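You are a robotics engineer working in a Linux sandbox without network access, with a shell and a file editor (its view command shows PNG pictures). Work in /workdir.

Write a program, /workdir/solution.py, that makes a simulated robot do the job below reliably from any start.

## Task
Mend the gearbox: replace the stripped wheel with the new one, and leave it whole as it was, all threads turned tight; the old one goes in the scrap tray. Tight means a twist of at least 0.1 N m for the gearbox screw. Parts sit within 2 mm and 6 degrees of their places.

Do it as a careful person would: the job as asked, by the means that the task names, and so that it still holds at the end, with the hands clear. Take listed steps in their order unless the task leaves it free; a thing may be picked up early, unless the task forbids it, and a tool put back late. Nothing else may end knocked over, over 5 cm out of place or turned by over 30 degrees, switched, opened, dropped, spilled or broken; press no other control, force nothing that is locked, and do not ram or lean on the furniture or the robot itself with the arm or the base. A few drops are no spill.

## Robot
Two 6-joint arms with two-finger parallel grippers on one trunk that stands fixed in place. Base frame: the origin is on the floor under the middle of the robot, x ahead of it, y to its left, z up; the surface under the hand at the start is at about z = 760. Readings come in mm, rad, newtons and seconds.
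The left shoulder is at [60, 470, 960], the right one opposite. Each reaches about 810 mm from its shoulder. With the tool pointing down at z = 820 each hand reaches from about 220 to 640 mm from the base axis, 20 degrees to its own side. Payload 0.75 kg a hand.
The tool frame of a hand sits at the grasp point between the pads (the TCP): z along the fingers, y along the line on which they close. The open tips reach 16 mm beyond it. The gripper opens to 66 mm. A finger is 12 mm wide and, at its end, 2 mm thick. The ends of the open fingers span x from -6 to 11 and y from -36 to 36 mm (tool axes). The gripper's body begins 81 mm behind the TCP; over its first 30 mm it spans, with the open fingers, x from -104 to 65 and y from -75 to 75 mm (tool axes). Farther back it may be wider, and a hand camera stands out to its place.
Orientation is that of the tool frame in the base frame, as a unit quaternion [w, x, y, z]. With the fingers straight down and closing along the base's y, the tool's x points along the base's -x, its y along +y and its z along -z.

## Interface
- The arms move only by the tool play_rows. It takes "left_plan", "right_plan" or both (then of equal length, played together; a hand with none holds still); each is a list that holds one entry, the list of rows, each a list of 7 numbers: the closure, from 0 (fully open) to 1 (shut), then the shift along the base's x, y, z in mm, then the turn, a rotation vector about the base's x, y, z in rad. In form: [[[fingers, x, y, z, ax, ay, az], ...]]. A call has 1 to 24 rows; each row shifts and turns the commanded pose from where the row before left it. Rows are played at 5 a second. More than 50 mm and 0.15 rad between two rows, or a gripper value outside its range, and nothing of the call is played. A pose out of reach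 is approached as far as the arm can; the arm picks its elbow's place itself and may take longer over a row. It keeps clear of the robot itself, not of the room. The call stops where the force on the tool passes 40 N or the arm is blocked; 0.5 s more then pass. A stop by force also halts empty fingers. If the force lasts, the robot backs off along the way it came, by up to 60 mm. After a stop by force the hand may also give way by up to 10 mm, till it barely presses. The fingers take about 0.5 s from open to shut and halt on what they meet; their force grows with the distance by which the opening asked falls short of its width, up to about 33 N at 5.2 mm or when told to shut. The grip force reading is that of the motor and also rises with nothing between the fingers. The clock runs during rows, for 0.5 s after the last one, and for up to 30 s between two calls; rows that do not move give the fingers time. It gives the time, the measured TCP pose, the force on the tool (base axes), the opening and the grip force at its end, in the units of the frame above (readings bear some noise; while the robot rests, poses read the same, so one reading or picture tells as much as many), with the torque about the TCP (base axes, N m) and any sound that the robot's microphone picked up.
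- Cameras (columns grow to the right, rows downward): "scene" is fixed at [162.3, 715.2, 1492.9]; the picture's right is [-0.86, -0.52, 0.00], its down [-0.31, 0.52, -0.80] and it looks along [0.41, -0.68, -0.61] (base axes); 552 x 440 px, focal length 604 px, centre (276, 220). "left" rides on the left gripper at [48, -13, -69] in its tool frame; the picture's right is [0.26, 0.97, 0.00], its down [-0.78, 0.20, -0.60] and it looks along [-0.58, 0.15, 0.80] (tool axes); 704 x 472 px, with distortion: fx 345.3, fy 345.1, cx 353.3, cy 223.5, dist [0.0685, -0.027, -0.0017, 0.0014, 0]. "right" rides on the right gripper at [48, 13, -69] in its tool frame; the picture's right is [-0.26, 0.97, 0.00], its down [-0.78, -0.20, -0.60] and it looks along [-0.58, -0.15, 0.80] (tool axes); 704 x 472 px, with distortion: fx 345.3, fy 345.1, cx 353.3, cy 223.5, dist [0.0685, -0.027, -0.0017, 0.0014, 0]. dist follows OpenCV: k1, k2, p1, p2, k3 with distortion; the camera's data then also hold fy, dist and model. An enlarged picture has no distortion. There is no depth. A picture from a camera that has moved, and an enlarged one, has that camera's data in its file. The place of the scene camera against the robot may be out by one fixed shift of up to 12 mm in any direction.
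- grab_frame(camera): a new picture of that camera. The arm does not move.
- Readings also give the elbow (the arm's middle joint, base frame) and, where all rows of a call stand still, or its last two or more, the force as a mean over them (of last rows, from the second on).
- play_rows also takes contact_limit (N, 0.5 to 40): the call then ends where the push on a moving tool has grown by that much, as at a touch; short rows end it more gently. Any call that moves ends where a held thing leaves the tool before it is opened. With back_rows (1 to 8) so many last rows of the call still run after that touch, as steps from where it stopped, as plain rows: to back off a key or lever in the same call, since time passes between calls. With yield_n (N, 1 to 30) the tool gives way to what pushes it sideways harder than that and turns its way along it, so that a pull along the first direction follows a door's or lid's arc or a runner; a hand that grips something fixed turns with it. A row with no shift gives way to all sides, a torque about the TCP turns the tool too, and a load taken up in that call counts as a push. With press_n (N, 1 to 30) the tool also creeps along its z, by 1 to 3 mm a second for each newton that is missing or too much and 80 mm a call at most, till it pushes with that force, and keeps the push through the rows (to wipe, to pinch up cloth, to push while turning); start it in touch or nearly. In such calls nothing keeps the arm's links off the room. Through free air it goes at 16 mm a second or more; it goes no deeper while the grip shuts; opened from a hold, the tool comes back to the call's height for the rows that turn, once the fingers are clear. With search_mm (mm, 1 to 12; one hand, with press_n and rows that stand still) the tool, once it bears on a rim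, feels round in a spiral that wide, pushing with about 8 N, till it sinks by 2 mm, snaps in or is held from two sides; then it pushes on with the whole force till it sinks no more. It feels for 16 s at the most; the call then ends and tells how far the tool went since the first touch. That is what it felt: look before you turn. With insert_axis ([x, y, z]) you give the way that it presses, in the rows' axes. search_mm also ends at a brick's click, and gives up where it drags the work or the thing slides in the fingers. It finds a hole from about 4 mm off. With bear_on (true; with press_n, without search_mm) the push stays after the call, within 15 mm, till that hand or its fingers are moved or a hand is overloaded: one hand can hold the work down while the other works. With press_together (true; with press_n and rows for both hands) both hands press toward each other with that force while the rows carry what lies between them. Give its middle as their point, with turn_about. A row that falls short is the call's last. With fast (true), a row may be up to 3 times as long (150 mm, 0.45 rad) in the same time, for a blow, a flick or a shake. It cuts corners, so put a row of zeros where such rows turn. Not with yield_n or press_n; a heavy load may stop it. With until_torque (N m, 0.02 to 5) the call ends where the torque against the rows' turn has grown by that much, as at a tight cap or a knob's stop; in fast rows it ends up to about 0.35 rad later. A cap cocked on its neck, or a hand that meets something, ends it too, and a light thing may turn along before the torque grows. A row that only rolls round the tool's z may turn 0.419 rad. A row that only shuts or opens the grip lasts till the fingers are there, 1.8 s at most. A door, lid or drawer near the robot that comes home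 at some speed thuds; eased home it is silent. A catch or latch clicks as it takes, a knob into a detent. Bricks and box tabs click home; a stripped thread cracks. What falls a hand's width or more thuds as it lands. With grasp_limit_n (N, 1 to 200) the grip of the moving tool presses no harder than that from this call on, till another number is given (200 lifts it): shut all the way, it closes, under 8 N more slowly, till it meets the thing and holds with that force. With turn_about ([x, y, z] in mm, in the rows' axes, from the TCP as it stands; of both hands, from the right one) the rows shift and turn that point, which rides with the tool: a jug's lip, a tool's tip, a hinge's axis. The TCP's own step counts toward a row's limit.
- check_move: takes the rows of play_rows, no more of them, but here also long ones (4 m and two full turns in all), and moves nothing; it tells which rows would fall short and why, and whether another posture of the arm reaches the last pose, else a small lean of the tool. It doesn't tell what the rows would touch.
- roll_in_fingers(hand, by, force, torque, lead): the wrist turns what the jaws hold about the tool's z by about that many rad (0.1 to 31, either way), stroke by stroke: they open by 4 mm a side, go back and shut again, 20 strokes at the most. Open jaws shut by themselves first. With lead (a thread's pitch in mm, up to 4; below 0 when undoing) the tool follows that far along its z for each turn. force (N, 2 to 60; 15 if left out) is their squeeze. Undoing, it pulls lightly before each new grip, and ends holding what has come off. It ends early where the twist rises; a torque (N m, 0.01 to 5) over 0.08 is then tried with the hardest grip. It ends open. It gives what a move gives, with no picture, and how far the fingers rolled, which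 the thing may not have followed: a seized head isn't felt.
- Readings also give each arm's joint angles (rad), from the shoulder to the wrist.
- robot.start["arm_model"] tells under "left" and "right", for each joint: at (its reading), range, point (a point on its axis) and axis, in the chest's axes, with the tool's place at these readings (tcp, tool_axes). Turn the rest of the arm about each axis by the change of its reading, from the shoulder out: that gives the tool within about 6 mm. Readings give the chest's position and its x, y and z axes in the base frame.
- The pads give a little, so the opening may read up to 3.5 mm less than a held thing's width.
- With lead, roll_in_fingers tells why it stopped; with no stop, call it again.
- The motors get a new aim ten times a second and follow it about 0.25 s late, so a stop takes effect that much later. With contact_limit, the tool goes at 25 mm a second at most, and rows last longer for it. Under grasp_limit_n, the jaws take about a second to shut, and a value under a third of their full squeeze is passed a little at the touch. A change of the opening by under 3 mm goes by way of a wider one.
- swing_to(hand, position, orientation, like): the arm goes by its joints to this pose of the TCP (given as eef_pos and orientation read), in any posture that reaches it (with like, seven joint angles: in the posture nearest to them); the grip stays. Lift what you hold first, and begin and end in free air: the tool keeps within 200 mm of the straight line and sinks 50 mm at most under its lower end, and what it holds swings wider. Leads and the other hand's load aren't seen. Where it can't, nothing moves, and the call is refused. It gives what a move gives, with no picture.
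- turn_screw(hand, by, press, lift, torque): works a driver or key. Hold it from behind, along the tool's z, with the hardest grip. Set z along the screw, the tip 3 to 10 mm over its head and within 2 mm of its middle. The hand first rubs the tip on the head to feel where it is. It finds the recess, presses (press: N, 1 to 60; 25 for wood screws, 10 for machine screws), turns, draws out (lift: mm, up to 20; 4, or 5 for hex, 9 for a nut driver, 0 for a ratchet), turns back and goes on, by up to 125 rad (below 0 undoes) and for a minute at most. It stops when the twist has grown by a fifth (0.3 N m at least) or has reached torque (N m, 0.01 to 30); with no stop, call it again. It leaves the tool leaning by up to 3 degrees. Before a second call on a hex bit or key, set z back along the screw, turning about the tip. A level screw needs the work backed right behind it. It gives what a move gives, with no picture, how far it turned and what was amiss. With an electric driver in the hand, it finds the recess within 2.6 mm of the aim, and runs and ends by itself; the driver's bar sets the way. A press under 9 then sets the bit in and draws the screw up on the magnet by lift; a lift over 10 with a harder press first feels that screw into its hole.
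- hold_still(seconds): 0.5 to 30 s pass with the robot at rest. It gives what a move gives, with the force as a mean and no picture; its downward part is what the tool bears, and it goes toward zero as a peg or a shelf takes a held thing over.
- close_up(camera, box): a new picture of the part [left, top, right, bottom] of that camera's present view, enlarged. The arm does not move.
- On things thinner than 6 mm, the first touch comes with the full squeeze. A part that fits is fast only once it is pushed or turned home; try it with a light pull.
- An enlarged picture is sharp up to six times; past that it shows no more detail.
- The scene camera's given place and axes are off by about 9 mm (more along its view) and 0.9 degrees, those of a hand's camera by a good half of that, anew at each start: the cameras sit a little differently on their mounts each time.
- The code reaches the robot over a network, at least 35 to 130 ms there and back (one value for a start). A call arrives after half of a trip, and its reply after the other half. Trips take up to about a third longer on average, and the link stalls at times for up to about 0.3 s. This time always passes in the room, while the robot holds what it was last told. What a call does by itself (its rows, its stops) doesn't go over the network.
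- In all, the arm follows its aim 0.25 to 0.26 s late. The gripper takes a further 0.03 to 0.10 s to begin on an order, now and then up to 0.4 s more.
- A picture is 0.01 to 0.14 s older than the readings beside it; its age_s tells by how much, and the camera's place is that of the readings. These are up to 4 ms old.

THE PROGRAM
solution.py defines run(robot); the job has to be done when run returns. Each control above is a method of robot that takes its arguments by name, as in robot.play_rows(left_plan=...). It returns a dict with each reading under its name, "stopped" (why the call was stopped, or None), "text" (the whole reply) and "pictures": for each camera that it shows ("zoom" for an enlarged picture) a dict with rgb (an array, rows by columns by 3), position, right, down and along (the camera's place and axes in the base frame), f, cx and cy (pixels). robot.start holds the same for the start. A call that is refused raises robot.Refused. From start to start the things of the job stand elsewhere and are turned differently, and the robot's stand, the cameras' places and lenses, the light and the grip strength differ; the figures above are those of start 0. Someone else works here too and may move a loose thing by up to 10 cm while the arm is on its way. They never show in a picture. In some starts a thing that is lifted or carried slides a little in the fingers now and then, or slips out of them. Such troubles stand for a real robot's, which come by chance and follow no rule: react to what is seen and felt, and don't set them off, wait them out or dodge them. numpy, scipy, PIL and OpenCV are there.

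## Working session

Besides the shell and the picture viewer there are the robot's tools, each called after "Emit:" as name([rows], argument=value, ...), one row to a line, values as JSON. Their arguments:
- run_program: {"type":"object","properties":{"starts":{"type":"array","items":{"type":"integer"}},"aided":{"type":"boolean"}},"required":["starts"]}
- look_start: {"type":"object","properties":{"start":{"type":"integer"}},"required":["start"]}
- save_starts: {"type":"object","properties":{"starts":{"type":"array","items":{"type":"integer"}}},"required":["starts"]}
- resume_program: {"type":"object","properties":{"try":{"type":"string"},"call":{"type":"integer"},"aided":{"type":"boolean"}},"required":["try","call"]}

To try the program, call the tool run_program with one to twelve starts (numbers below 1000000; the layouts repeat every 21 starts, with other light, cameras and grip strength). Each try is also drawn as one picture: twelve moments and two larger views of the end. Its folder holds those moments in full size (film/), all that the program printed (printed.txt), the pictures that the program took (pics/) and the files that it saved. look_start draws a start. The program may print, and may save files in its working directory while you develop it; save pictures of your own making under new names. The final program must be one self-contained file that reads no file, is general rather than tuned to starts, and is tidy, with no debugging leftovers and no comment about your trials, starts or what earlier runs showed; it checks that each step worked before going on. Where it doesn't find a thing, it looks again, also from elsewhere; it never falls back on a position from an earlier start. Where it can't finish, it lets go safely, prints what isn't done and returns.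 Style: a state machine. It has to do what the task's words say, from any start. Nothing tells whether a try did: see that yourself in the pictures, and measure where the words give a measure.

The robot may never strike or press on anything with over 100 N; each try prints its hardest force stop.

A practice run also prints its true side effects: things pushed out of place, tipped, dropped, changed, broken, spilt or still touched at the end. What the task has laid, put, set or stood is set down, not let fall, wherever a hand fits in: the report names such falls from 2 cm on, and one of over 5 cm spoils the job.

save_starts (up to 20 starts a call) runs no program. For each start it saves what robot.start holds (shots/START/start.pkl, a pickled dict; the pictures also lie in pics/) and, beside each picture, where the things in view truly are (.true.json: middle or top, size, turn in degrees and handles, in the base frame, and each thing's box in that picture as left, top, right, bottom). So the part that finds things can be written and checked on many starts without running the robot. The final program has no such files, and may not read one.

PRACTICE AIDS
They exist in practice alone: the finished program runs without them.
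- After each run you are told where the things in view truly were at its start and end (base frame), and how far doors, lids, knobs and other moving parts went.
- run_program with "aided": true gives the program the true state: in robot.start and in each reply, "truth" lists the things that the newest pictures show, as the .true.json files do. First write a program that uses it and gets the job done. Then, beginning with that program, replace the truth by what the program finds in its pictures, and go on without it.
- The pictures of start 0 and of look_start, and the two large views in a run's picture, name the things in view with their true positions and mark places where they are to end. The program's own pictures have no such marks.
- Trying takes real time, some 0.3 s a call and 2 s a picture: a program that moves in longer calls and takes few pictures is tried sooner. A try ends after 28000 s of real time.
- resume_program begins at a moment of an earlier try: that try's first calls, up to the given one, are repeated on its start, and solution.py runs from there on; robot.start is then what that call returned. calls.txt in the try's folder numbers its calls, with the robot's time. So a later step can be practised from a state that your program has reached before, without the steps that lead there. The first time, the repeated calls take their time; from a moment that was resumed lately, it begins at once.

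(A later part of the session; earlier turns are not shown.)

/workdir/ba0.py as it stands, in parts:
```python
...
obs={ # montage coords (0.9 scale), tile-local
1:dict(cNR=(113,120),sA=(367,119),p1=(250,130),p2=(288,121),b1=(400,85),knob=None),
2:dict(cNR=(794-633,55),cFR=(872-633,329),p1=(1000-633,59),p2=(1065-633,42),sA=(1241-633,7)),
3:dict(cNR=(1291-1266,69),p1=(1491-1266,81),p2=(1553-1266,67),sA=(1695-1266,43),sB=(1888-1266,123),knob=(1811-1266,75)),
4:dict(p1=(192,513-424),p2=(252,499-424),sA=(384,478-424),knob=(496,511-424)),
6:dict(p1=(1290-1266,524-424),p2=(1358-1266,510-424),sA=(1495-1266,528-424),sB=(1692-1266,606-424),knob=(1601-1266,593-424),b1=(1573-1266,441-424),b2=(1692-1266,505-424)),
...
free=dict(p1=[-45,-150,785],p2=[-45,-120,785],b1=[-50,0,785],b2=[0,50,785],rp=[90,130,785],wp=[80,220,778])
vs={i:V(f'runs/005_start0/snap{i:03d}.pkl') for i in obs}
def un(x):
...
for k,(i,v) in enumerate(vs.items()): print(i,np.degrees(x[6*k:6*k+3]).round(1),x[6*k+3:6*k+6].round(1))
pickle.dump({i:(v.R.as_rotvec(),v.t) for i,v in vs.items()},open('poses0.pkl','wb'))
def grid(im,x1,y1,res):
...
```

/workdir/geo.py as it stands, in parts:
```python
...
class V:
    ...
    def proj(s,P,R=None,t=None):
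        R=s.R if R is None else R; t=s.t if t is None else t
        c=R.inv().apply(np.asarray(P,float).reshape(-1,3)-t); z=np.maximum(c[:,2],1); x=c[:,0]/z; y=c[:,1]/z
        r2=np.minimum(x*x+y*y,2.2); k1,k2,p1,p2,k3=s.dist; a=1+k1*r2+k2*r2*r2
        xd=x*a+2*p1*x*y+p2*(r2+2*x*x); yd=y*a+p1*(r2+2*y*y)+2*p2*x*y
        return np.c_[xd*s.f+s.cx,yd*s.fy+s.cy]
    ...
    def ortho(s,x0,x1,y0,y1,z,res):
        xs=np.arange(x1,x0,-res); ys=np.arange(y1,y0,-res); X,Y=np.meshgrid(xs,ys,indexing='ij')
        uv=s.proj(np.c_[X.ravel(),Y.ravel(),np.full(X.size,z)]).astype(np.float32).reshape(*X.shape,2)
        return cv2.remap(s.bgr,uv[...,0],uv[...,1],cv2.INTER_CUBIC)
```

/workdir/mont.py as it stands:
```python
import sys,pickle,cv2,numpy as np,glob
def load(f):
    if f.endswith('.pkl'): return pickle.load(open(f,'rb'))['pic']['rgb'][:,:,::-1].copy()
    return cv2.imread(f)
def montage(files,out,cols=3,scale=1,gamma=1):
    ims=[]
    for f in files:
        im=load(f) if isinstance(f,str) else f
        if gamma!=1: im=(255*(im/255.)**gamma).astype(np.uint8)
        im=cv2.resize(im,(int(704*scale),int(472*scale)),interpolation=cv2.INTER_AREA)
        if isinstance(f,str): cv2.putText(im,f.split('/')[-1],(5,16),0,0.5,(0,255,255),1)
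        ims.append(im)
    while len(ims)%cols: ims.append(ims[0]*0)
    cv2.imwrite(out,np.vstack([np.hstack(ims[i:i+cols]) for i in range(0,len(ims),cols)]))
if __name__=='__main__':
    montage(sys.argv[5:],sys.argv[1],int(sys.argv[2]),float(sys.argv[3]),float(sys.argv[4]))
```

View /workdir/v/a.png

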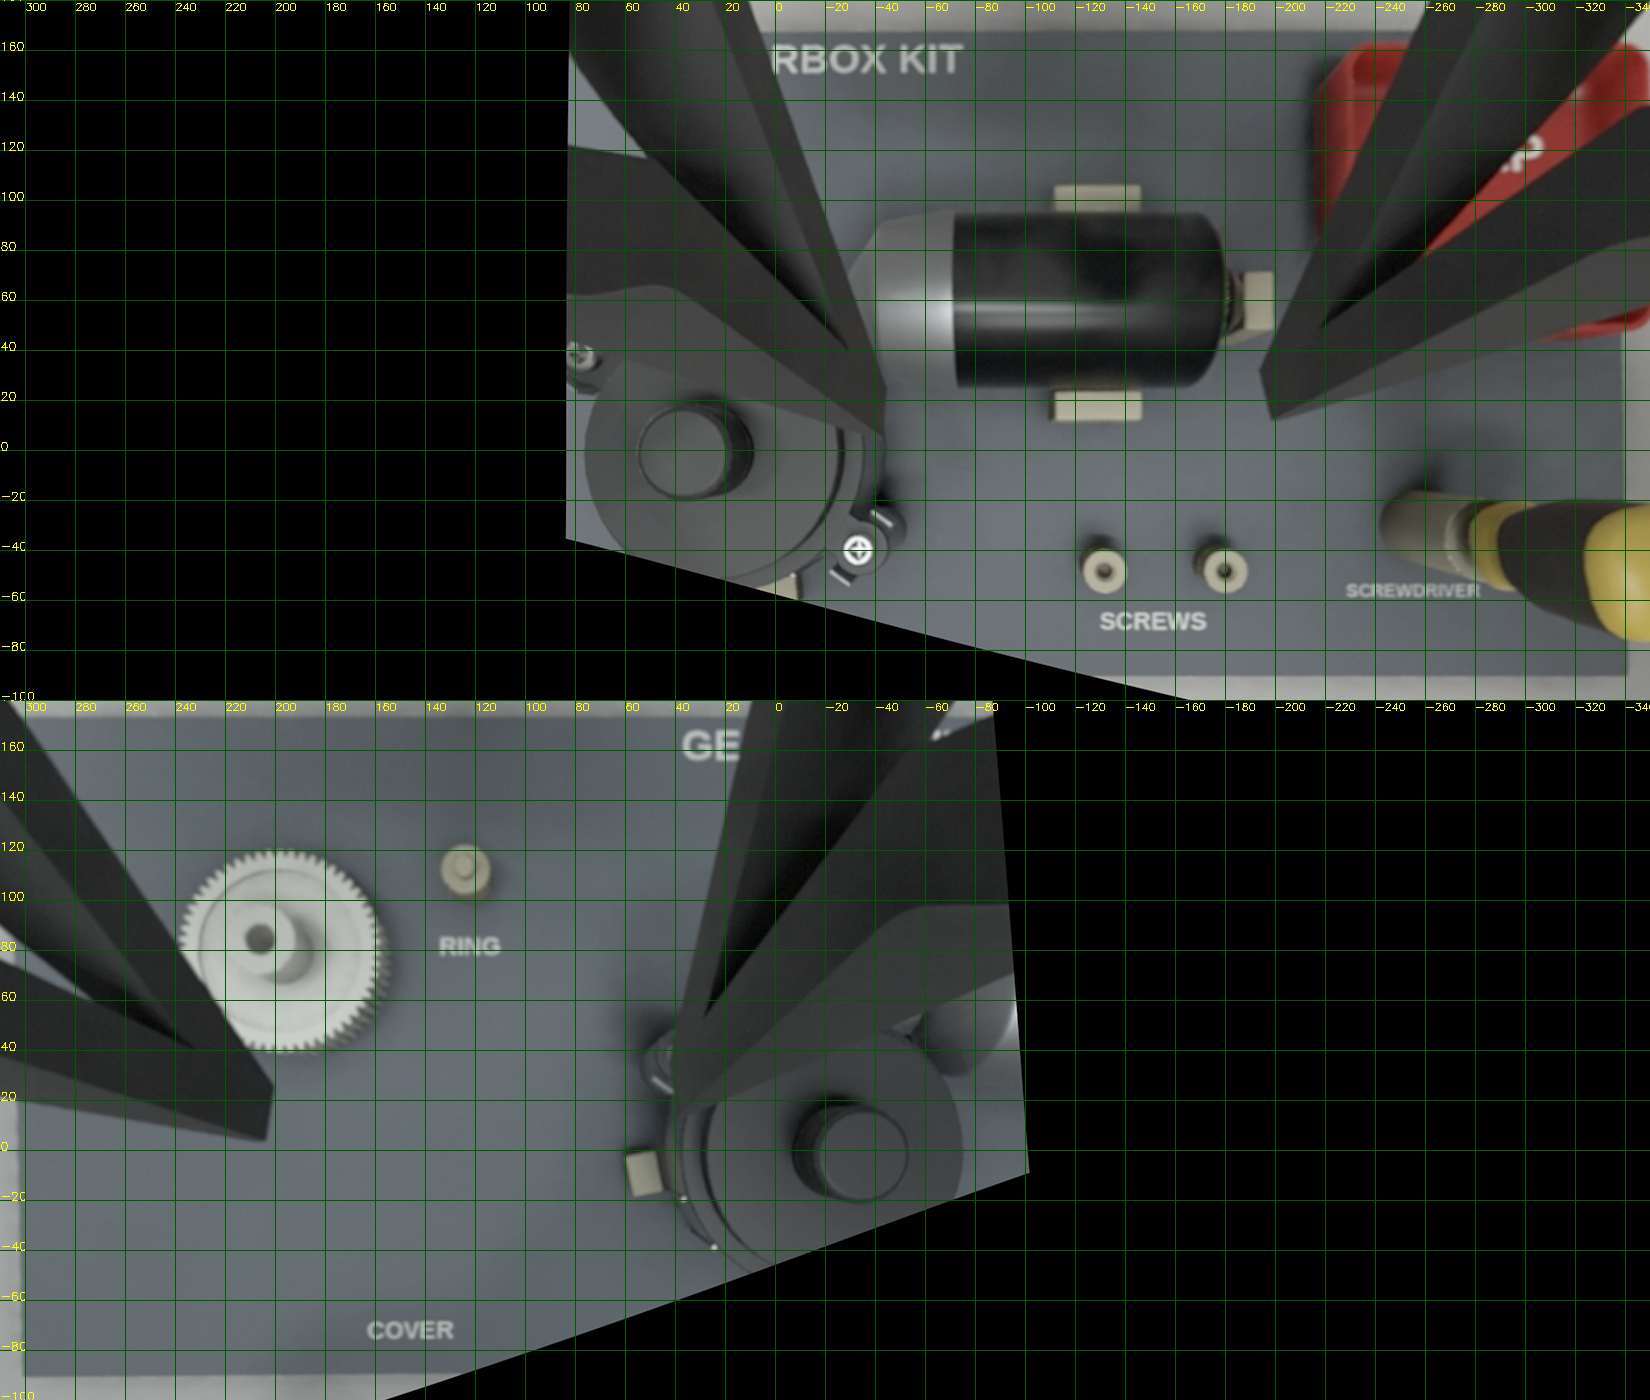

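View /workdir/v/b.png

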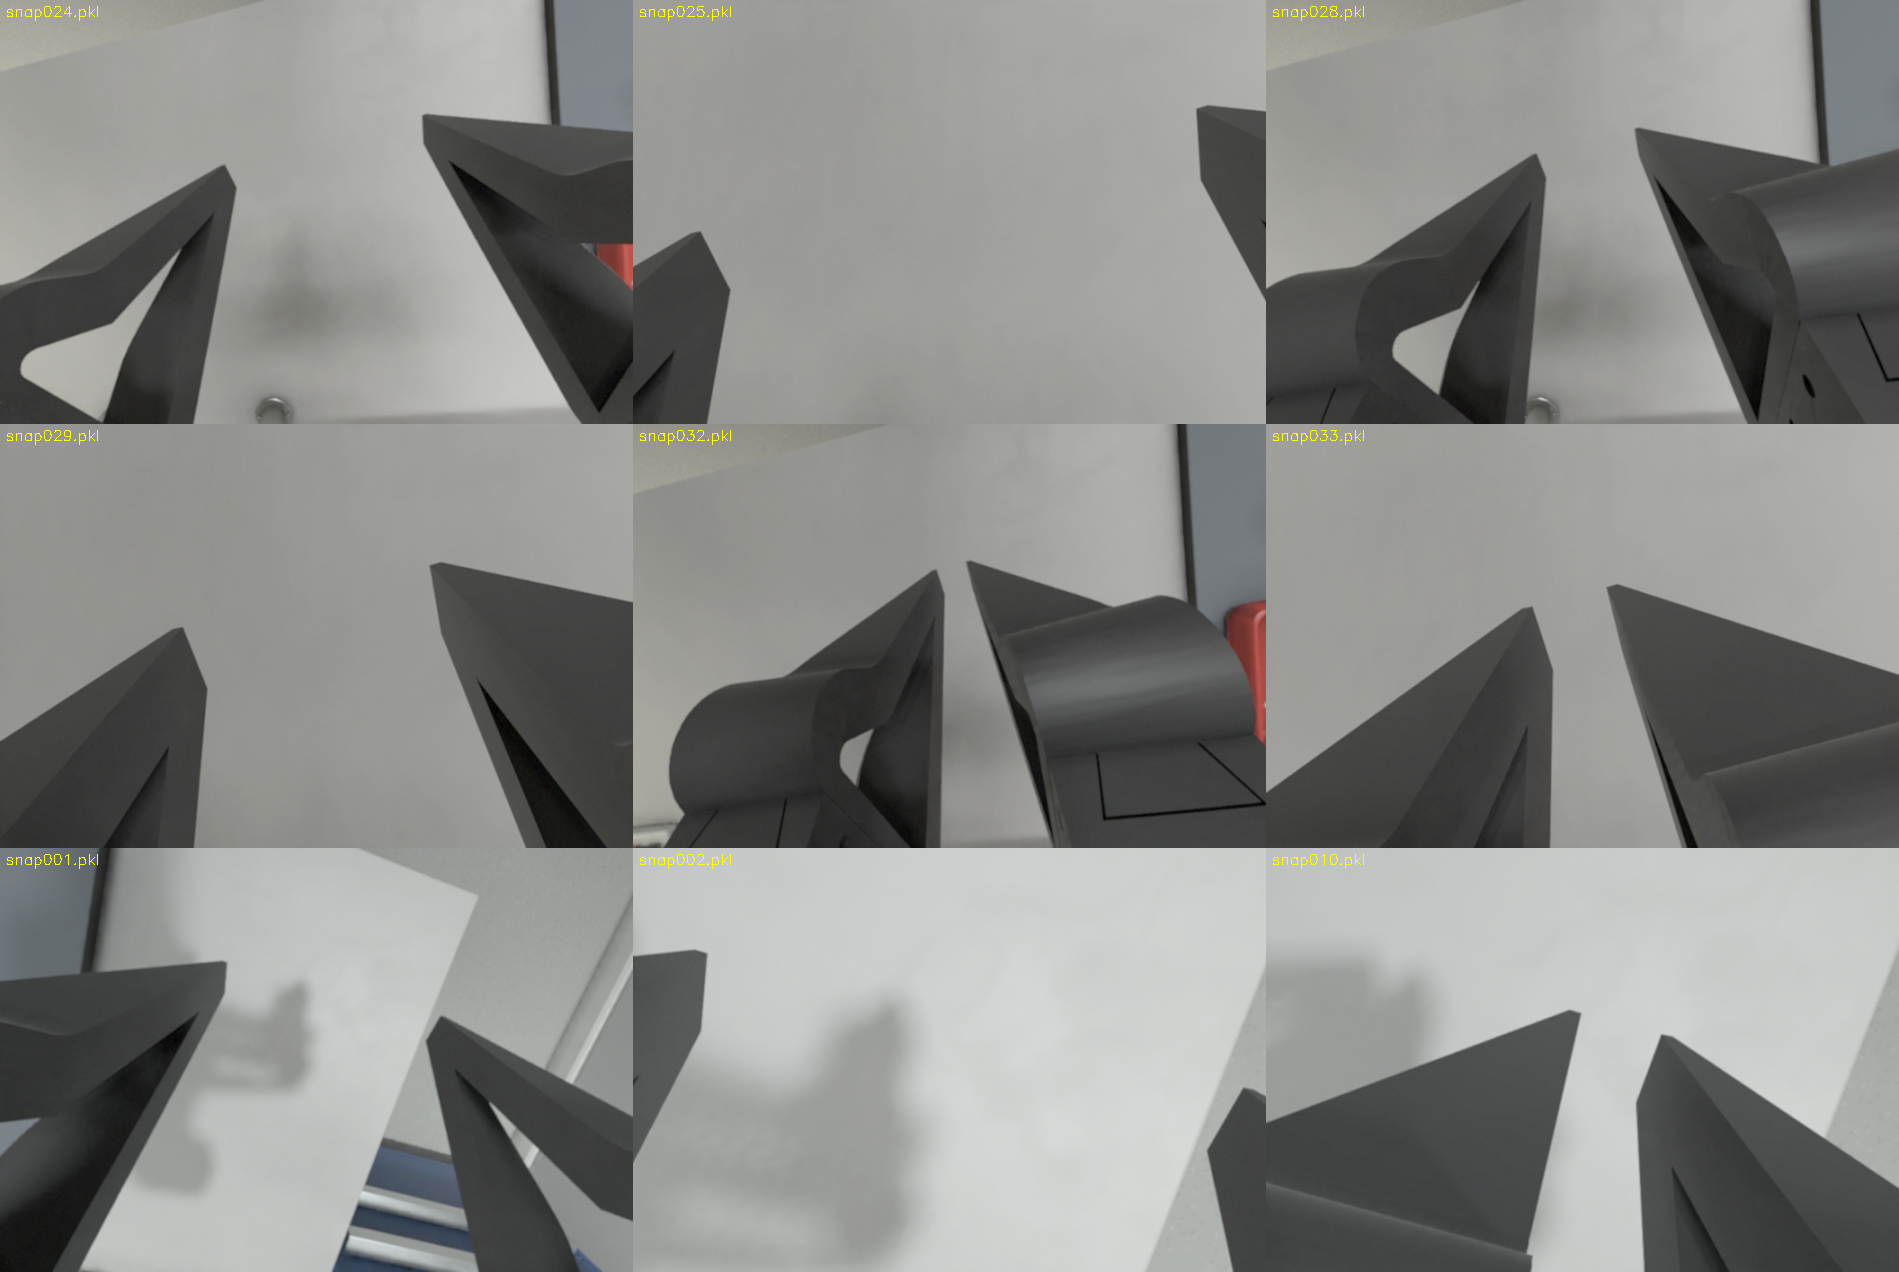

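```bash
cd /workdir; R=runs/006_start0; python3 mont.py v/a.png 2 1 0.6 $R/snap0{22,43,44,46,47,49}.pkl
```

```text
(no output)
```

View /workdir/v/a.png

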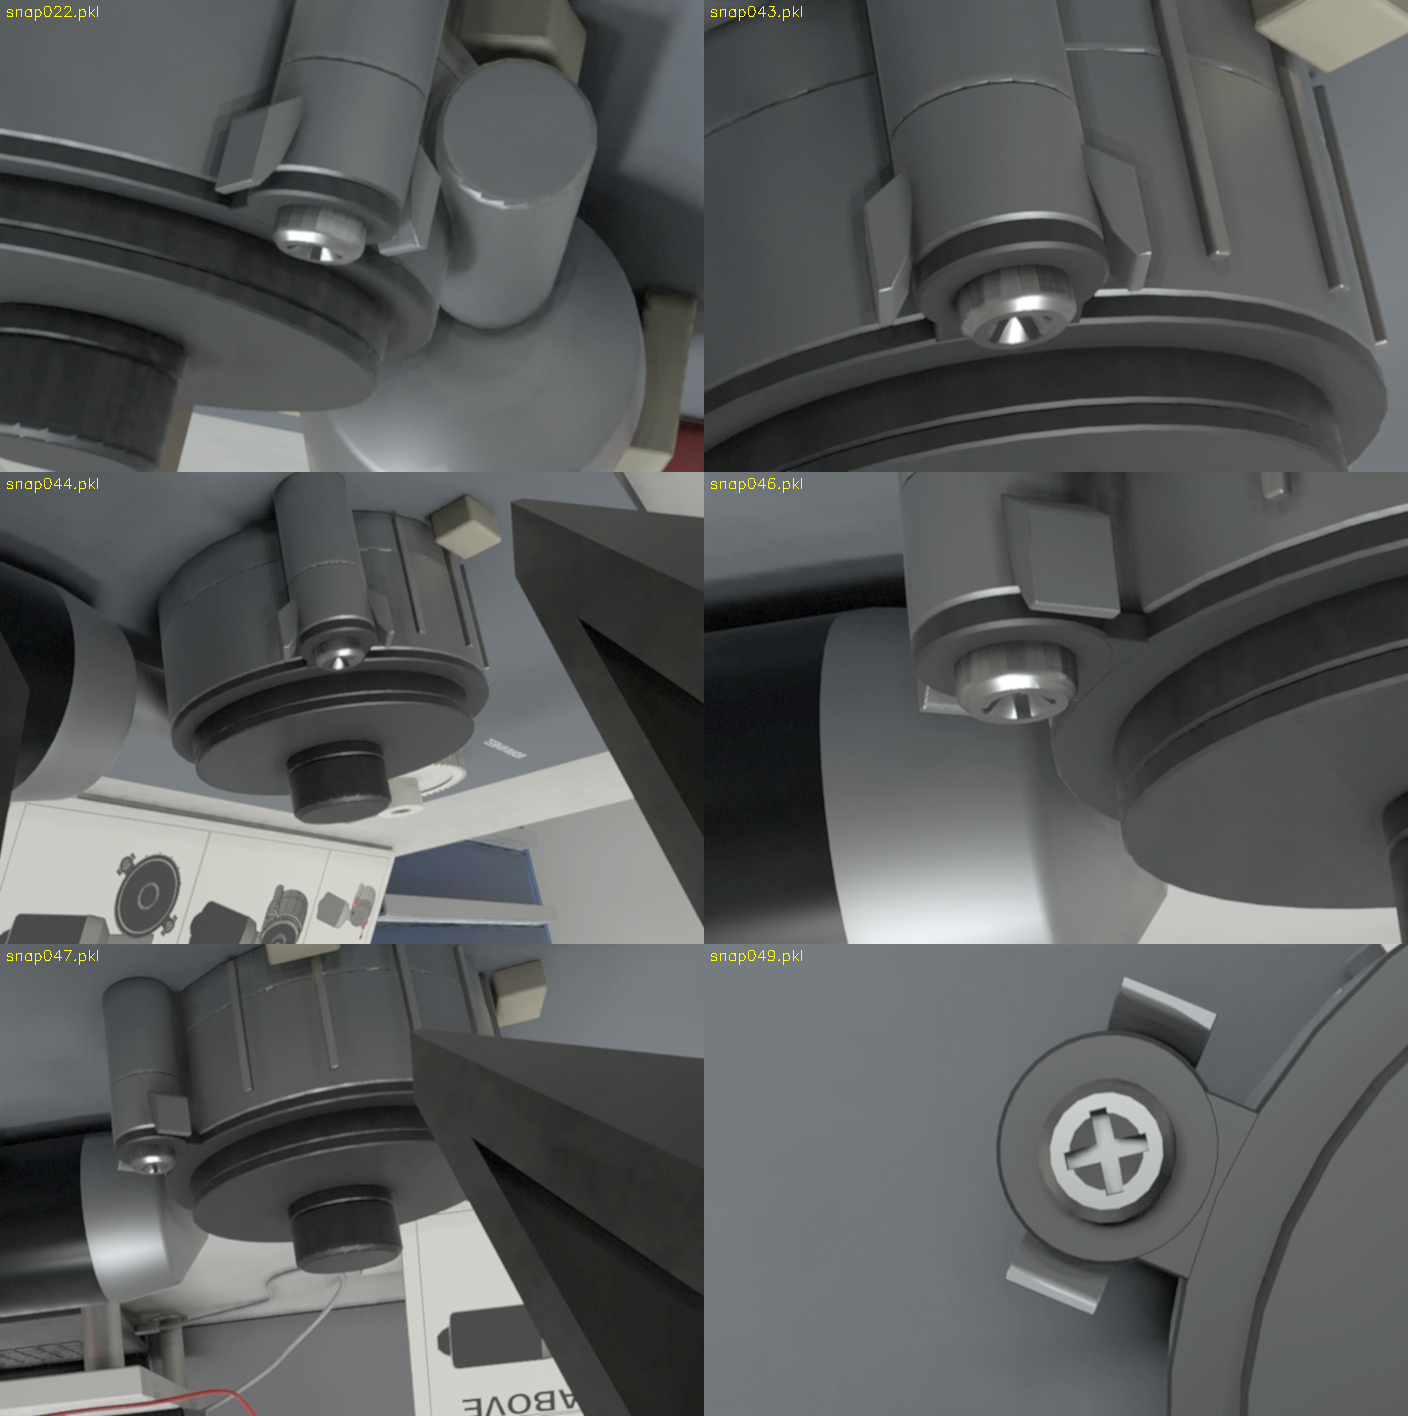

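```bash
cd /workdir; cat > fing0.py <<'E'
from geo import *
R='runs/006_start0/'
def camtool(h):
    sg=1 if h=='right' else -1
    return sg
# nominal camera in tool frame, from the given data
def nominal(v):
    r=v.d['r']; h=v.hand; q=r[h+'_orientation']; Rt=Rot.from_quat([*q[1:],q[0]]); p=np.array(r[h+'_eef_pos'])-(405,-10,0)
    return Rt.inv()*v.R0, Rt.inv().apply(v.t0-p)
for h,ids in (('left',range(1,13)),('right',range(24,36))):
    N=[nominal(V(R+f'snap{i:03d}.pkl')) for i in list(ids)+([13,15,17,19,21] if h=='left' else [36,38,40,42,45,48])]
    print(h,np.mean([n[1] for n in N],0).round(2),np.std([n[1] for n in N],0).round(2)); print(Rot.concatenate([n[0] for n in N]).mean().as_matrix().T.round(4))
v=V(R+'snap024.pkl'); v.R,v.t=nominal(v)
def tri(obs,sg):
    f=lambda X:np.concatenate([v.proj([X[0],sg*(X[1]+g/2),X[2]])[0]-np.array(uv)/0.9 for g,uv in obs])
    s=least_squares(f,[0,0,0]); return s.x.round(1),np.abs(s.fun).max().round(1)
print('T1-',tri([(65.7,(225,165)),(32.9,(1536-1266,153)),(10.1,(936-633,570-424))],-1))
print('T3-',tri([(65.7,(236,188)),(32.9,(1546-1266,178)),(10.1,(944-633,596-424))],-1))
print('T1+',tri([(65.7,(422,116)),(32.9,(1635-1266,129)),(10.1,(967-633,562-424))],1))
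print('T3+',tri([(65.7,(424,144)),(32.9,(1639-1266,155))],1))
print('hump in -',tri([(32.9,(1440-1266,255)),(10.1,(875-633,666-424))],-1))
print('hump in +',tri([(32.9,(1705-1266,203)),(10.1,(1003-633,637-424))],1))
z=V(R+'snap025.pkl'); print(z.f,z.cx,z.cy,z.rgb.shape, z.f/345.3,(353.3-220)*z.f/345.3,(223.5-80)*z.f/345.3, z.d['pic'].keys())
z=V(R+'snap022.pkl'); print(z.f,z.cx,z.cy,z.rgb.shape,z.d['box'],z.f/345.3)
z=V(R+'snap014.pkl'); print(z.f,z.cx,z.cy,z.rgb.shape,z.d['box'],z.f/345.3)
E
python3 fing0.py
```

```text
left [ 48.03 -11.84 -69.97] [0.14 0.25 0.13]
[[ 0.2582  0.9661 -0.0017]
 [-0.7751  0.2061 -0.5973]
 [-0.5767  0.1555  0.802 ]]
right [ 47.74  13.27 -68.72] [0.19 0.14 0.12]
[[-0.2539  0.9672 -0.0021]
 [-0.7758 -0.205  -0.5968]
 [-0.5776 -0.1499  0.8024]]
T1- (array([ 3.7, -1.9, 24.6]), np.float64(0.8))
T3- (array([-5.9, -2. , 23.7]), np.float64(0.7))
T1+ (array([ 3.7,  2.3, 24.9]), np.float64(0.2))
T3+ (array([-5.3,  2.1, 23.8]), np.float64(0.5))
hump in - (array([ 18. ,   1.4, -33.9]), np.float64(0.4))
hump in + (array([ 12.2,   8.4, -26.7]), np.float64(2.0))
878.0 336.0 360.3 (474, 704, 3) 2.542716478424558 338.9441065739936 364.8798146539241 dict_keys(['position', 'right', 'down', 'along', 'f', 'cx', 'cy', 'age_s', 'rgb'])
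2033.7 599.8 -18.8 (474, 704, 3) [np.float64(251.49125712189038), np.float64(227.1448157529205), np.float64(371.4912571218904), np.float64(307.59936120746596)] 5.889661164205039
981.6 431.0 534.9 (474, 704, 3) [np.float64(200.93347329925592), np.float64(33.38537892829574), np.float64(450.9334732992559), np.float64(200.9990152919321)] 2.842745438748914
```

```bash
cd /workdir; cat > ba1.py <<'E'
from geo import *
import ba0
vs=ba0.vs
def grid(im,x1,y1,res,step=10):
    im=(255*(im/255.)**0.7).astype(np.uint8)
    for x in range(-100,200,step):
        r=int((x1-x)/res); cv2.line(im,(0,r),(8,r),(0,255,0),1); cv2.putText(im,str(x),(8,r+4),0,0.35,(0,255,255))
    for y in range(-360,320,step):
        c=int((y1-y)/res); cv2.line(im,(c,0),(c,8),(0,255,0),1)
        if y%20==0: cv2.putText(im,str(y),(c-10,18),0,0.35,(0,255,255))
    return im
def tri(obs):
    f=lambda X:np.concatenate([vs[i].proj(X)[0]-np.array(uv)/0.9 for i,uv in obs.items()])
    s=least_squares(f,[0,0,790]); return s.x.round(1),np.abs(s.fun).max().round(1)
print('mb near',tri({3:(1575-1266,155),4:(277,587-424),6:(1420-1266,608-424),7:(165,1016-848),1:(304,172)}))
print('mb far',tri({3:(1596-1266,256),4:(298,686-424),1:(317,234)}))
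print('mb end',tri({2:(1016-633,191),11:(1039-633,180),3:(1512-1266,219),1:(265,214)}))
a=[grid(vs[i].ortho(-75,75,-75,75,z,0.3),75,75,0.3) for i,z in ((6,782),(24,782),(7,782),(3,824),(24,824),(26,824))]
cv2.imwrite('v/a.png',np.vstack([np.hstack(a[:3]),np.hstack(a[3:])]))
E
python3 ba1.py | tail -3
```

```text
mb near (array([  15.9, -124.9,  794.1]), np.float64(2.8))
mb far (array([  91.9, -125.2,  794. ]), np.float64(2.5))
mb end (array([  53. , -181.5,  794.1]), np.float64(3.5))
```

View /workdir/v/a.png

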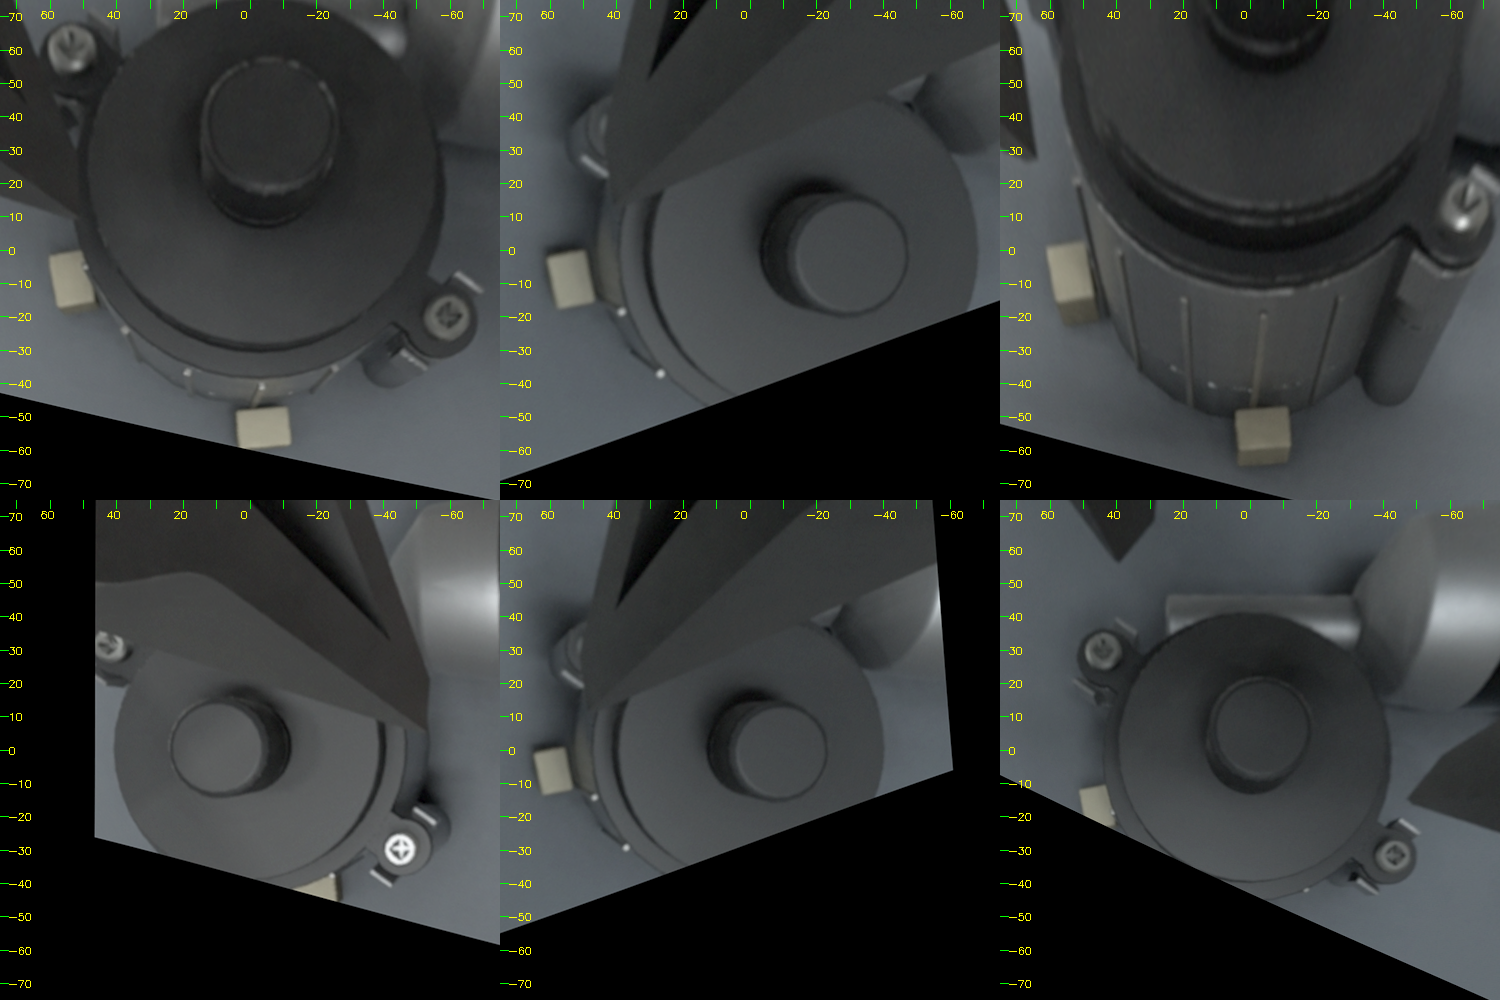

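```bash
cd /workdir; cat > ba2.py <<'E'
from geo import *
import glob,sys
from scipy.ndimage import gaussian_filter1d
from scipy.sparse import lil_matrix
CAM={'left':(np.array([48.03,-11.84,-69.97]),np.array([[0.2582,0.9661,-0.0017],[-0.7751,0.2061,-0.5973],[-0.5767,0.1555,0.802]])),
     'right':(np.array([47.74,13.27,-68.72]),np.array([[-0.2539,0.9672,-0.0021],[-0.7758,-0.205,-0.5968],[-0.5776,-0.1499,0.8024]]))}
M=dict(p1x=-45,p1y=-175,p2x=-45,p2y=-130,pz=784.5,pr=8,ph=3.2,rpx=105,rpy=120,rpz=782,rpr=9,
       b1a=184,b2a=99.5,bR=54,bz=782,bw=16,bd=11,m1x=16,m2x=92,my=-125,mz=794,mw=30,md=10,ex=54,ey=-181.5,ew=20,ed=10,
       dz=824,dr=40,kz=841,kr=12,fz=813.5,fr=45,er=8.5,sz=819,sr=4,sR=55,sa=55)
def circ(x,y,z,r,n):
    a=np.arange(n)*2*np.pi/n; N=np.c_[np.cos(a),np.sin(a),0*a]; return np.array([x,y,z])+r*N,N
def rect(x,y,z,dx,dy,ang,n,m=0.7):
    P=[];N=[]; t=np.linspace(-m,m,n)
    for s in (-1,1):
        P+=[np.c_[s*dx/2+0*t,t*dy/2,0*t],np.c_[t*dx/2,s*dy/2+0*t,0*t]]; N+=[np.tile([s,0,0],(n,1)),np.tile([0,s,0],(n,1))]
    R=Rot.from_euler('z',ang,degrees=True); return R.apply(np.vstack(P))+[x,y,z],R.apply(np.vstack(N).astype(float))
def model(m):
    F={}
    c=lambda a:np.cos(np.radians(a)); s=lambda a:np.sin(np.radians(a))
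    F['board']=(*rect(40,-20,772,260,640,0,60,0.98),-1)
    for k in ('p1','p2'):
        F[k]=(*circ(m[k+'x'],m[k+'y'],m['pz'],m['pr'],24),1); F[k+'h']=(*circ(m[k+'x'],m[k+'y'],m['pz'],m['ph'],12),-1)
    F['rp']=(*circ(m['rpx'],m['rpy'],m['rpz'],m['rpr'],24),1)
    for k in ('b1','b2'):
        a=m[k+'a']; F[k]=(*rect(m['bR']*c(a),m['bR']*s(a),m['bz'],m['bd'],m['bw'],a,5),1)
    for k in ('m1','m2'): F[k]=(*rect(m[k+'x'],m['my'],m['mz'],m['md'],m['mw'],0,6),1)
    F['me']=(*rect(m['ex'],m['ey'],m['mz'],m['ew'],m['ed'],0,5),1)
    F['dome']=(*circ(0,0,m['dz'],m['dr'],60),0)
    F['knob']=(*circ(0,0,m['kz'],m['kr'],24),0)
    for k,sg in (('A',-1),('B',1)):
        F['s'+k]=(*circ(sg*m['sR']*c(m['sa']),sg*m['sR']*s(m['sa']),m['sz'],m['sr'],16),0)
    return F
def hull_mask(v,pts,mask,grow=3):
    c=v.R.inv().apply(pts-v.t); ok=c[:,2]>5
    if ok.sum()<3: return
    uv=np.clip(v.proj(pts[ok]),-3000,3000); h=cv2.convexHull(uv.astype(np.int32)); cv2.fillConvexPoly(mask,h,1); cv2.polylines(mask,[h],True,1,2*grow)
def cyl(x,y,z0,z1,r): return np.vstack([circ(x,y,z0,r,20)[0],circ(x,y,z1,r,20)[0]])
def finger_mask(v):
    n=V('runs/006_start0/snap%03d.pkl'%(24 if v.hand=='right' else 1))
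    g=cv2.cvtColor(n.bgr,cv2.COLOR_BGR2GRAY); m=cv2.morphologyEx((g<42).astype(np.uint8),cv2.MORPH_OPEN,np.ones((3,3))); m[:110]=0
    m=cv2.dilate(m,np.ones((13,13)))
    if v.d['box'] is None: return m
    H,W=v.rgb.shape[:2]; u,w=np.meshgrid(np.arange(W),np.arange(H)); c=np.c_[((u-v.cx)/v.f).ravel(),((w-v.cy)/v.f).ravel(),np.ones(u.size)]
    uv=n.proj(c*100,Rot.identity(),np.zeros(3)).astype(np.float32).reshape(H,W,2); return cv2.remap(m,uv[...,0],uv[...,1],cv2.INTER_NEAREST)
def masks(v):
    if not hasattr(v,'fm'): v.fm=finger_mask(v)
    low=v.fm.copy(); hull_mask(v,np.vstack([cyl(0,0,772,814,45),cyl(0,0,814,824,40)]),low,1); hull_mask(v,cyl(0,0,824,841,14),low)
    for sg in(-1,1): hull_mask(v,cyl(sg*31.5,sg*45,772,819,10),low)
    a=np.arange(20)*np.pi/10; hull_mask(v,np.vstack([np.c_[54+30*np.cos(a),0*a+y,802+30*np.sin(a)] for y in(-165,-50)]),low,0)
    hull_mask(v,cyl(-30,-252,772,870,20),low); hull_mask(v,cyl(74,188,772,800,38),low); hull_mask(v,rect(95,-270,798,105,110,0,2,1)[0],low)
    top=v.fm.copy(); hull_mask(v,cyl(0,0,824,841,14),top)
    return low,top
def measure(v,P,N,sign,reach):
    uv=v.proj(P); T=np.cross([0,0,1],N); d=v.proj(P+0.1*T)-uv; d/=np.linalg.norm(d,axis=1)[:,None]+1e-9; n=np.c_[d[:,1],-d[:,0]]
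    n*=np.sign(((v.proj(P+0.1*N)-uv)*n).sum(1))[:,None]
    s=np.arange(-reach-2,reach+2.01,0.5); pr=0
    for t in(-1.5,0,1.5):
        q=(uv[:,None]+s[None,:,None]*n[:,None]+t*d[:,None]).astype(np.float32); pr=pr+cv2.remap(v.gray,q[...,0],q[...,1],cv2.INTER_CUBIC)/3
    g=-gaussian_filter1d(pr,1.2,axis=1,order=1)*2
    g=np.where(sign[:,None]==0,np.abs(g),g*sign[:,None]); sc=g[:,4:-4]*np.exp(-0.5*(s[4:-4]/reach)**2); i=sc.argmax(1)+4; k=np.arange(len(i))
    a,b,c=g[k,i-1],g[k,i],g[k,i+1]; ok=(b>=a)&(b>=c)&(b>np.where(sign==0,2.5,5)); off=s[i]+0.25*(a-c)/np.minimum(a-2*b+c,-1e-6)
    return uv+off[:,None]*n,n,ok
def edgels(m):
    F=model(m); return np.vstack([f[0] for f in F.values()]),np.vstack([f[1] for f in F.values()]),np.concatenate([np.full(len(f[0]),f[2]) for f in F.values()]),np.concatenate([[k]*len(f[0]) for k,f in F.items()])
def observe(v,m,reach):
    P,N,S,K=edgels(m); S=S.copy(); facing=((v.t-P)*N).sum(1)>0
    S[(K=='board')&facing]=1
    low,top=masks(v); uv=v.proj(P); H,W=v.gray.shape; c=v.R.inv().apply(P-v.t)
    vis=(c[:,2]>20)&(uv[:,0]>8)&(uv[:,0]<W-8)&(uv[:,1]>8)&(uv[:,1]<H-8)&(np.hypot(c[:,0],c[:,1])<1.25*c[:,2]); ij=np.clip(uv,0,[W-1,H-1]).astype(int)
    hi=np.isin(K,['dome','sA','sB']); vis&=np.where(K=='knob',v.fm[ij[:,1],ij[:,0]],np.where(hi,top[ij[:,1],ij[:,0]],low[ij[:,1],ij[:,0]]))==0
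    vis&=~(np.isin(K,['dome','knob'])&facing); vis&=~np.isin(K,['sA','sB'])
    idx=np.nonzero(vis)[0]
    if len(idx)==0: return idx,np.zeros((0,2)),np.zeros((0,2))
    q,n,ok=measure(v,P[idx],N[idx],S[idx],reach); return idx[ok],q[ok],n[ok]
def prep(v):
    v.gray=cv2.cvtColor(v.bgr,cv2.COLOR_BGR2GRAY).astype(np.float32); v.k0=(v.f,v.fy,v.cx,v.cy,v.dist.copy()); return v
def draw(v,m,obs=None):
    im=(255*(v.bgr/255.)**0.7).astype(np.uint8); P=edgels(m)[0]
    for p in v.proj(P): 
        if abs(p).max()<2000: cv2.circle(im,tuple((p*16).astype(int)),10,(0,0,255),-1,cv2.LINE_AA,4)
    if obs is not None:
        for p in obs[1]: cv2.circle(im,tuple((p*16).astype(int)),12,(0,255,0),-1,cv2.LINE_AA,4)
    cv2.putText(im,v.name[5:],(5,30),0,0.5,(0,255,255)); return im
def fit_one(v,m,reaches,st=10):
    P=edgels(m)[0]; Ri,ti=v.R,v.t
    for reach in reaches:
        idx,q,n=observe(v,m,reach)
        f=lambda x:np.r_[((v.proj(P[idx],Rot.from_rotvec(x[:3])*Ri,ti+x[3:])-q)*n).sum(1),x[:3]/0.02,x[3:]/st*2]
        x=least_squares(f,np.r_[(v.R*Ri.inv()).as_rotvec(),v.t-ti],loss='cauchy',f_scale=max(reach/4,0.5),x_scale=[.01]*3+[1]*3).x
        v.R=Rot.from_rotvec(x[:3])*Ri; v.t=ti+x[3:]
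    r=f(x)[:-6]; return len(r),(np.abs(r)<1).sum()
if __name__=='__main__':
    p0=pickle.load(open('poses0.pkl','rb')); vs=[]
    for i in range(1,29):
        v=prep(V(f'runs/005_start0/snap{i:03d}.pkl')); vs.append(v)
        if i in p0: v.R=Rot.from_rotvec(p0[i][0]); v.t=p0[i][1]
    for i in (13,15,17,19,21,36,38,40,42,45,48): vs.append(prep(V(f'runs/006_start0/snap{i:03d}.pkl')))
    rng=np.random.default_rng(0); out={}
    for v in vs:
        if v.R is v.R0:
            w,t=(np.radians([-1.4,-0.5,2]),np.array([0,-1,7])) if v.hand=='right' else (np.radians([-0.7,-1,3.3]),np.array([-2,-9,0])); best=None
            for k in range(12):
                v.R=Rot.from_rotvec(w+rng.normal(0,0.02,3)*(k>0))*v.R0; v.t=v.t0+t+rng.normal(0,3,3)*(k>0); s=fit_one(v,M,[20,12,8,5,3])
                if best is None or s[1]>best[0][1]: best=(s,v.R,v.t)
            s,v.R,v.t=best
        else: s=fit_one(v,M,[8,5,3])
        print(v.name,s,np.degrees((v.R*v.R0.inv()).as_rotvec()).round(1),(v.t-v.t0).round(1)); out[v.name]=(v.R.as_rotvec(),v.t)
    pickle.dump(out,open('poses1.pkl','wb'))
    from mont import montage
    montage([draw(v,M,observe(v,M,3)) for v in [vs[i] for i in (2,6,8,11,14,25,27,29,35)]],'v/a.png',3,0.9)
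E
time python3 ba2.py
```

```text
runs/005_start0/snap001.pkl (228, np.int64(201)) [-1.2 -0.8  1.1] [-2.   1.7  7.2]
runs/005_start0/snap002.pkl (141, np.int64(125)) [-1.5 -0.7  1.7] [-1.7 -0.4  7.5]
runs/005_start0/snap003.pkl (173, np.int64(146)) [-1.4 -0.9  1.7] [-1.8  1.1  6.4]
runs/005_start0/snap004.pkl (158, np.int64(118)) [-1.9 -0.   1.7] [-0.4  3.   4. ]
runs/005_start0/snap005.pkl (159, np.int64(135)) [-1.4 -1.3  1.2] [-4.6  0.4  5.3]
runs/005_start0/snap006.pkl (156, np.int64(129)) [-1.1 -1.6  1.8] [-5.2 -2.9  4.7]
runs/005_start0/snap007.pkl (122, np.int64(108)) [-1.4 -1.5  1.7] [-5.3 -1.6  3.3]
runs/005_start0/snap008.pkl (118, np.int64(99)) [-1.8 -1.3  2.6] [-1.  -7.9  5.7]
runs/005_start0/snap009.pkl (212, np.int64(184)) [-1.8 -0.7  2.5] [ 4.4 -4.6  9.8]
runs/005_start0/snap010.pkl (119, np.int64(108)) [-4.5  2.4  2.9] [ 5.7  9.6 -4.1]
runs/005_start0/snap011.pkl (93, np.int64(89)) [-2.  -1.1  2.7] [-5.7 -1.7  5.9]
runs/005_start0/snap012.pkl (98, np.int64(71)) [-3.4  4.   2. ] [ 6.7  2.7 11.5]
runs/005_start0/snap013.pkl (112, np.int64(91)) [-0.9 -1.1  1.6] [-2.2 -3.3  2.7]
runs/005_start0/snap014.pkl (116, np.int64(94)) [-1.6 -1.3  1.6] [-2.4 -5.4  7.3]
runs/005_start0/snap015.pkl (121, np.int64(101)) [-1.3 -1.4  2.2] [-5.2 -1.8  5.1]
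runs/005_start0/snap016.pkl (124, np.int64(101)) [-1.3 -1.4  2.2] [-5.  -1.8  5.2]
runs/005_start0/snap017.pkl (112, np.int64(98)) [-1.4 -1.4  2.1] [-4.7 -1.5  5. ]
runs/005_start0/snap018.pkl (116, np.int64(101)) [-1.3 -1.4  2.1] [-4.8 -1.7  4.8]
runs/005_start0/snap019.pkl (116, np.int64(103)) [-1.2 -1.4  2.2] [-4.9 -2.4  5.4]
runs/005_start0/snap020.pkl (119, np.int64(104)) [-1.3 -1.4  2.1] [-4.9 -1.8  5.1]
runs/005_start0/snap021.pkl (128, np.int64(108)) [-1.2 -1.4  2.1] [-5.  -2.1  5. ]
runs/005_start0/snap022.pkl (177, np.int64(165)) [-0.5 -1.   3.3] [ -1.7 -10.8  -1.9]
runs/005_start0/snap023.pkl (71, np.int64(71)) [-0.7 -0.8  3.6] [ 0.6 -7.2 -0.4]
runs/005_start0/snap024.pkl (118, np.int64(108)) [-0.6 -1.1  3.4] [-1.  -8.6 -0.5]
runs/005_start0/snap025.pkl (84, np.int64(65)) [-1.6 -1.5  2.3] [-1.8 -8.2 -6.7]
runs/005_start0/snap026.pkl (115, np.int64(91)) [-2.6 -0.8  2.8] [-5.2 -7.4 -3.6]
runs/005_start0/snap027.pkl (57, np.int64(52)) [-3.  -0.5  2.1] [-3.6 -5.4 -2.1]
runs/005_start0/snap028.pkl (133, np.int64(111)) [-1.3  1.2  3.4] [-7.5 -2.6 -0.7]
runs/006_start0/snap013.pkl (87, np.int64(77)) [-0.9 -1.1  3.5] [-1.1 -7.9 -1.3]
runs/006_start0/snap015.pkl (66, np.int64(66)) [-1.3 -1.3  3.1] [-2.  -7.2  0.4]
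runs/006_start0/snap017.pkl (67, np.int64(67)) [-0.9 -1.4  3.4] [-5.4 -9.2  4.6]
runs/006_start0/snap019.pkl (50, np.int64(50)) [-2.3 -1.1  2.9] [-3.9 -7.6  0.2]
runs/006_start0/snap021.pkl (92, np.int64(85)) [-0.3  1.   3.3] [-7.9  2.5  1.1]
runs/006_start0/snap036.pkl (139, np.int64(130)) [-1.2 -0.8  2.4] [-2.2 -2.   7.5]
runs/006_start0/snap038.pkl (146, np.int64(142)) [-1.6 -0.9  2.6] [-4.2 -2.3  6.6]
runs/006_start0/snap040.pkl (23, np.int64(23)) [-2.7 -0.5  1.2] [-4.1 -0.5  8.1]
runs/006_start0/snap042.pkl (101, np.int64(75)) [-0.4  3.6  2.9] [  6.3 -10.6   6.4]
runs/006_start0/snap045.pkl (115, np.int64(94)) [-1.1 -0.7  1.7] [-4.9  0.   5.3]
runs/006_start0/snap048.pkl (140, np.int64(118)) [-1.3 -1.2  1.8] [-2.6  0.4  6.4]
real	1m4.302s
user	1m3.136s
sys	0m0.845s
```

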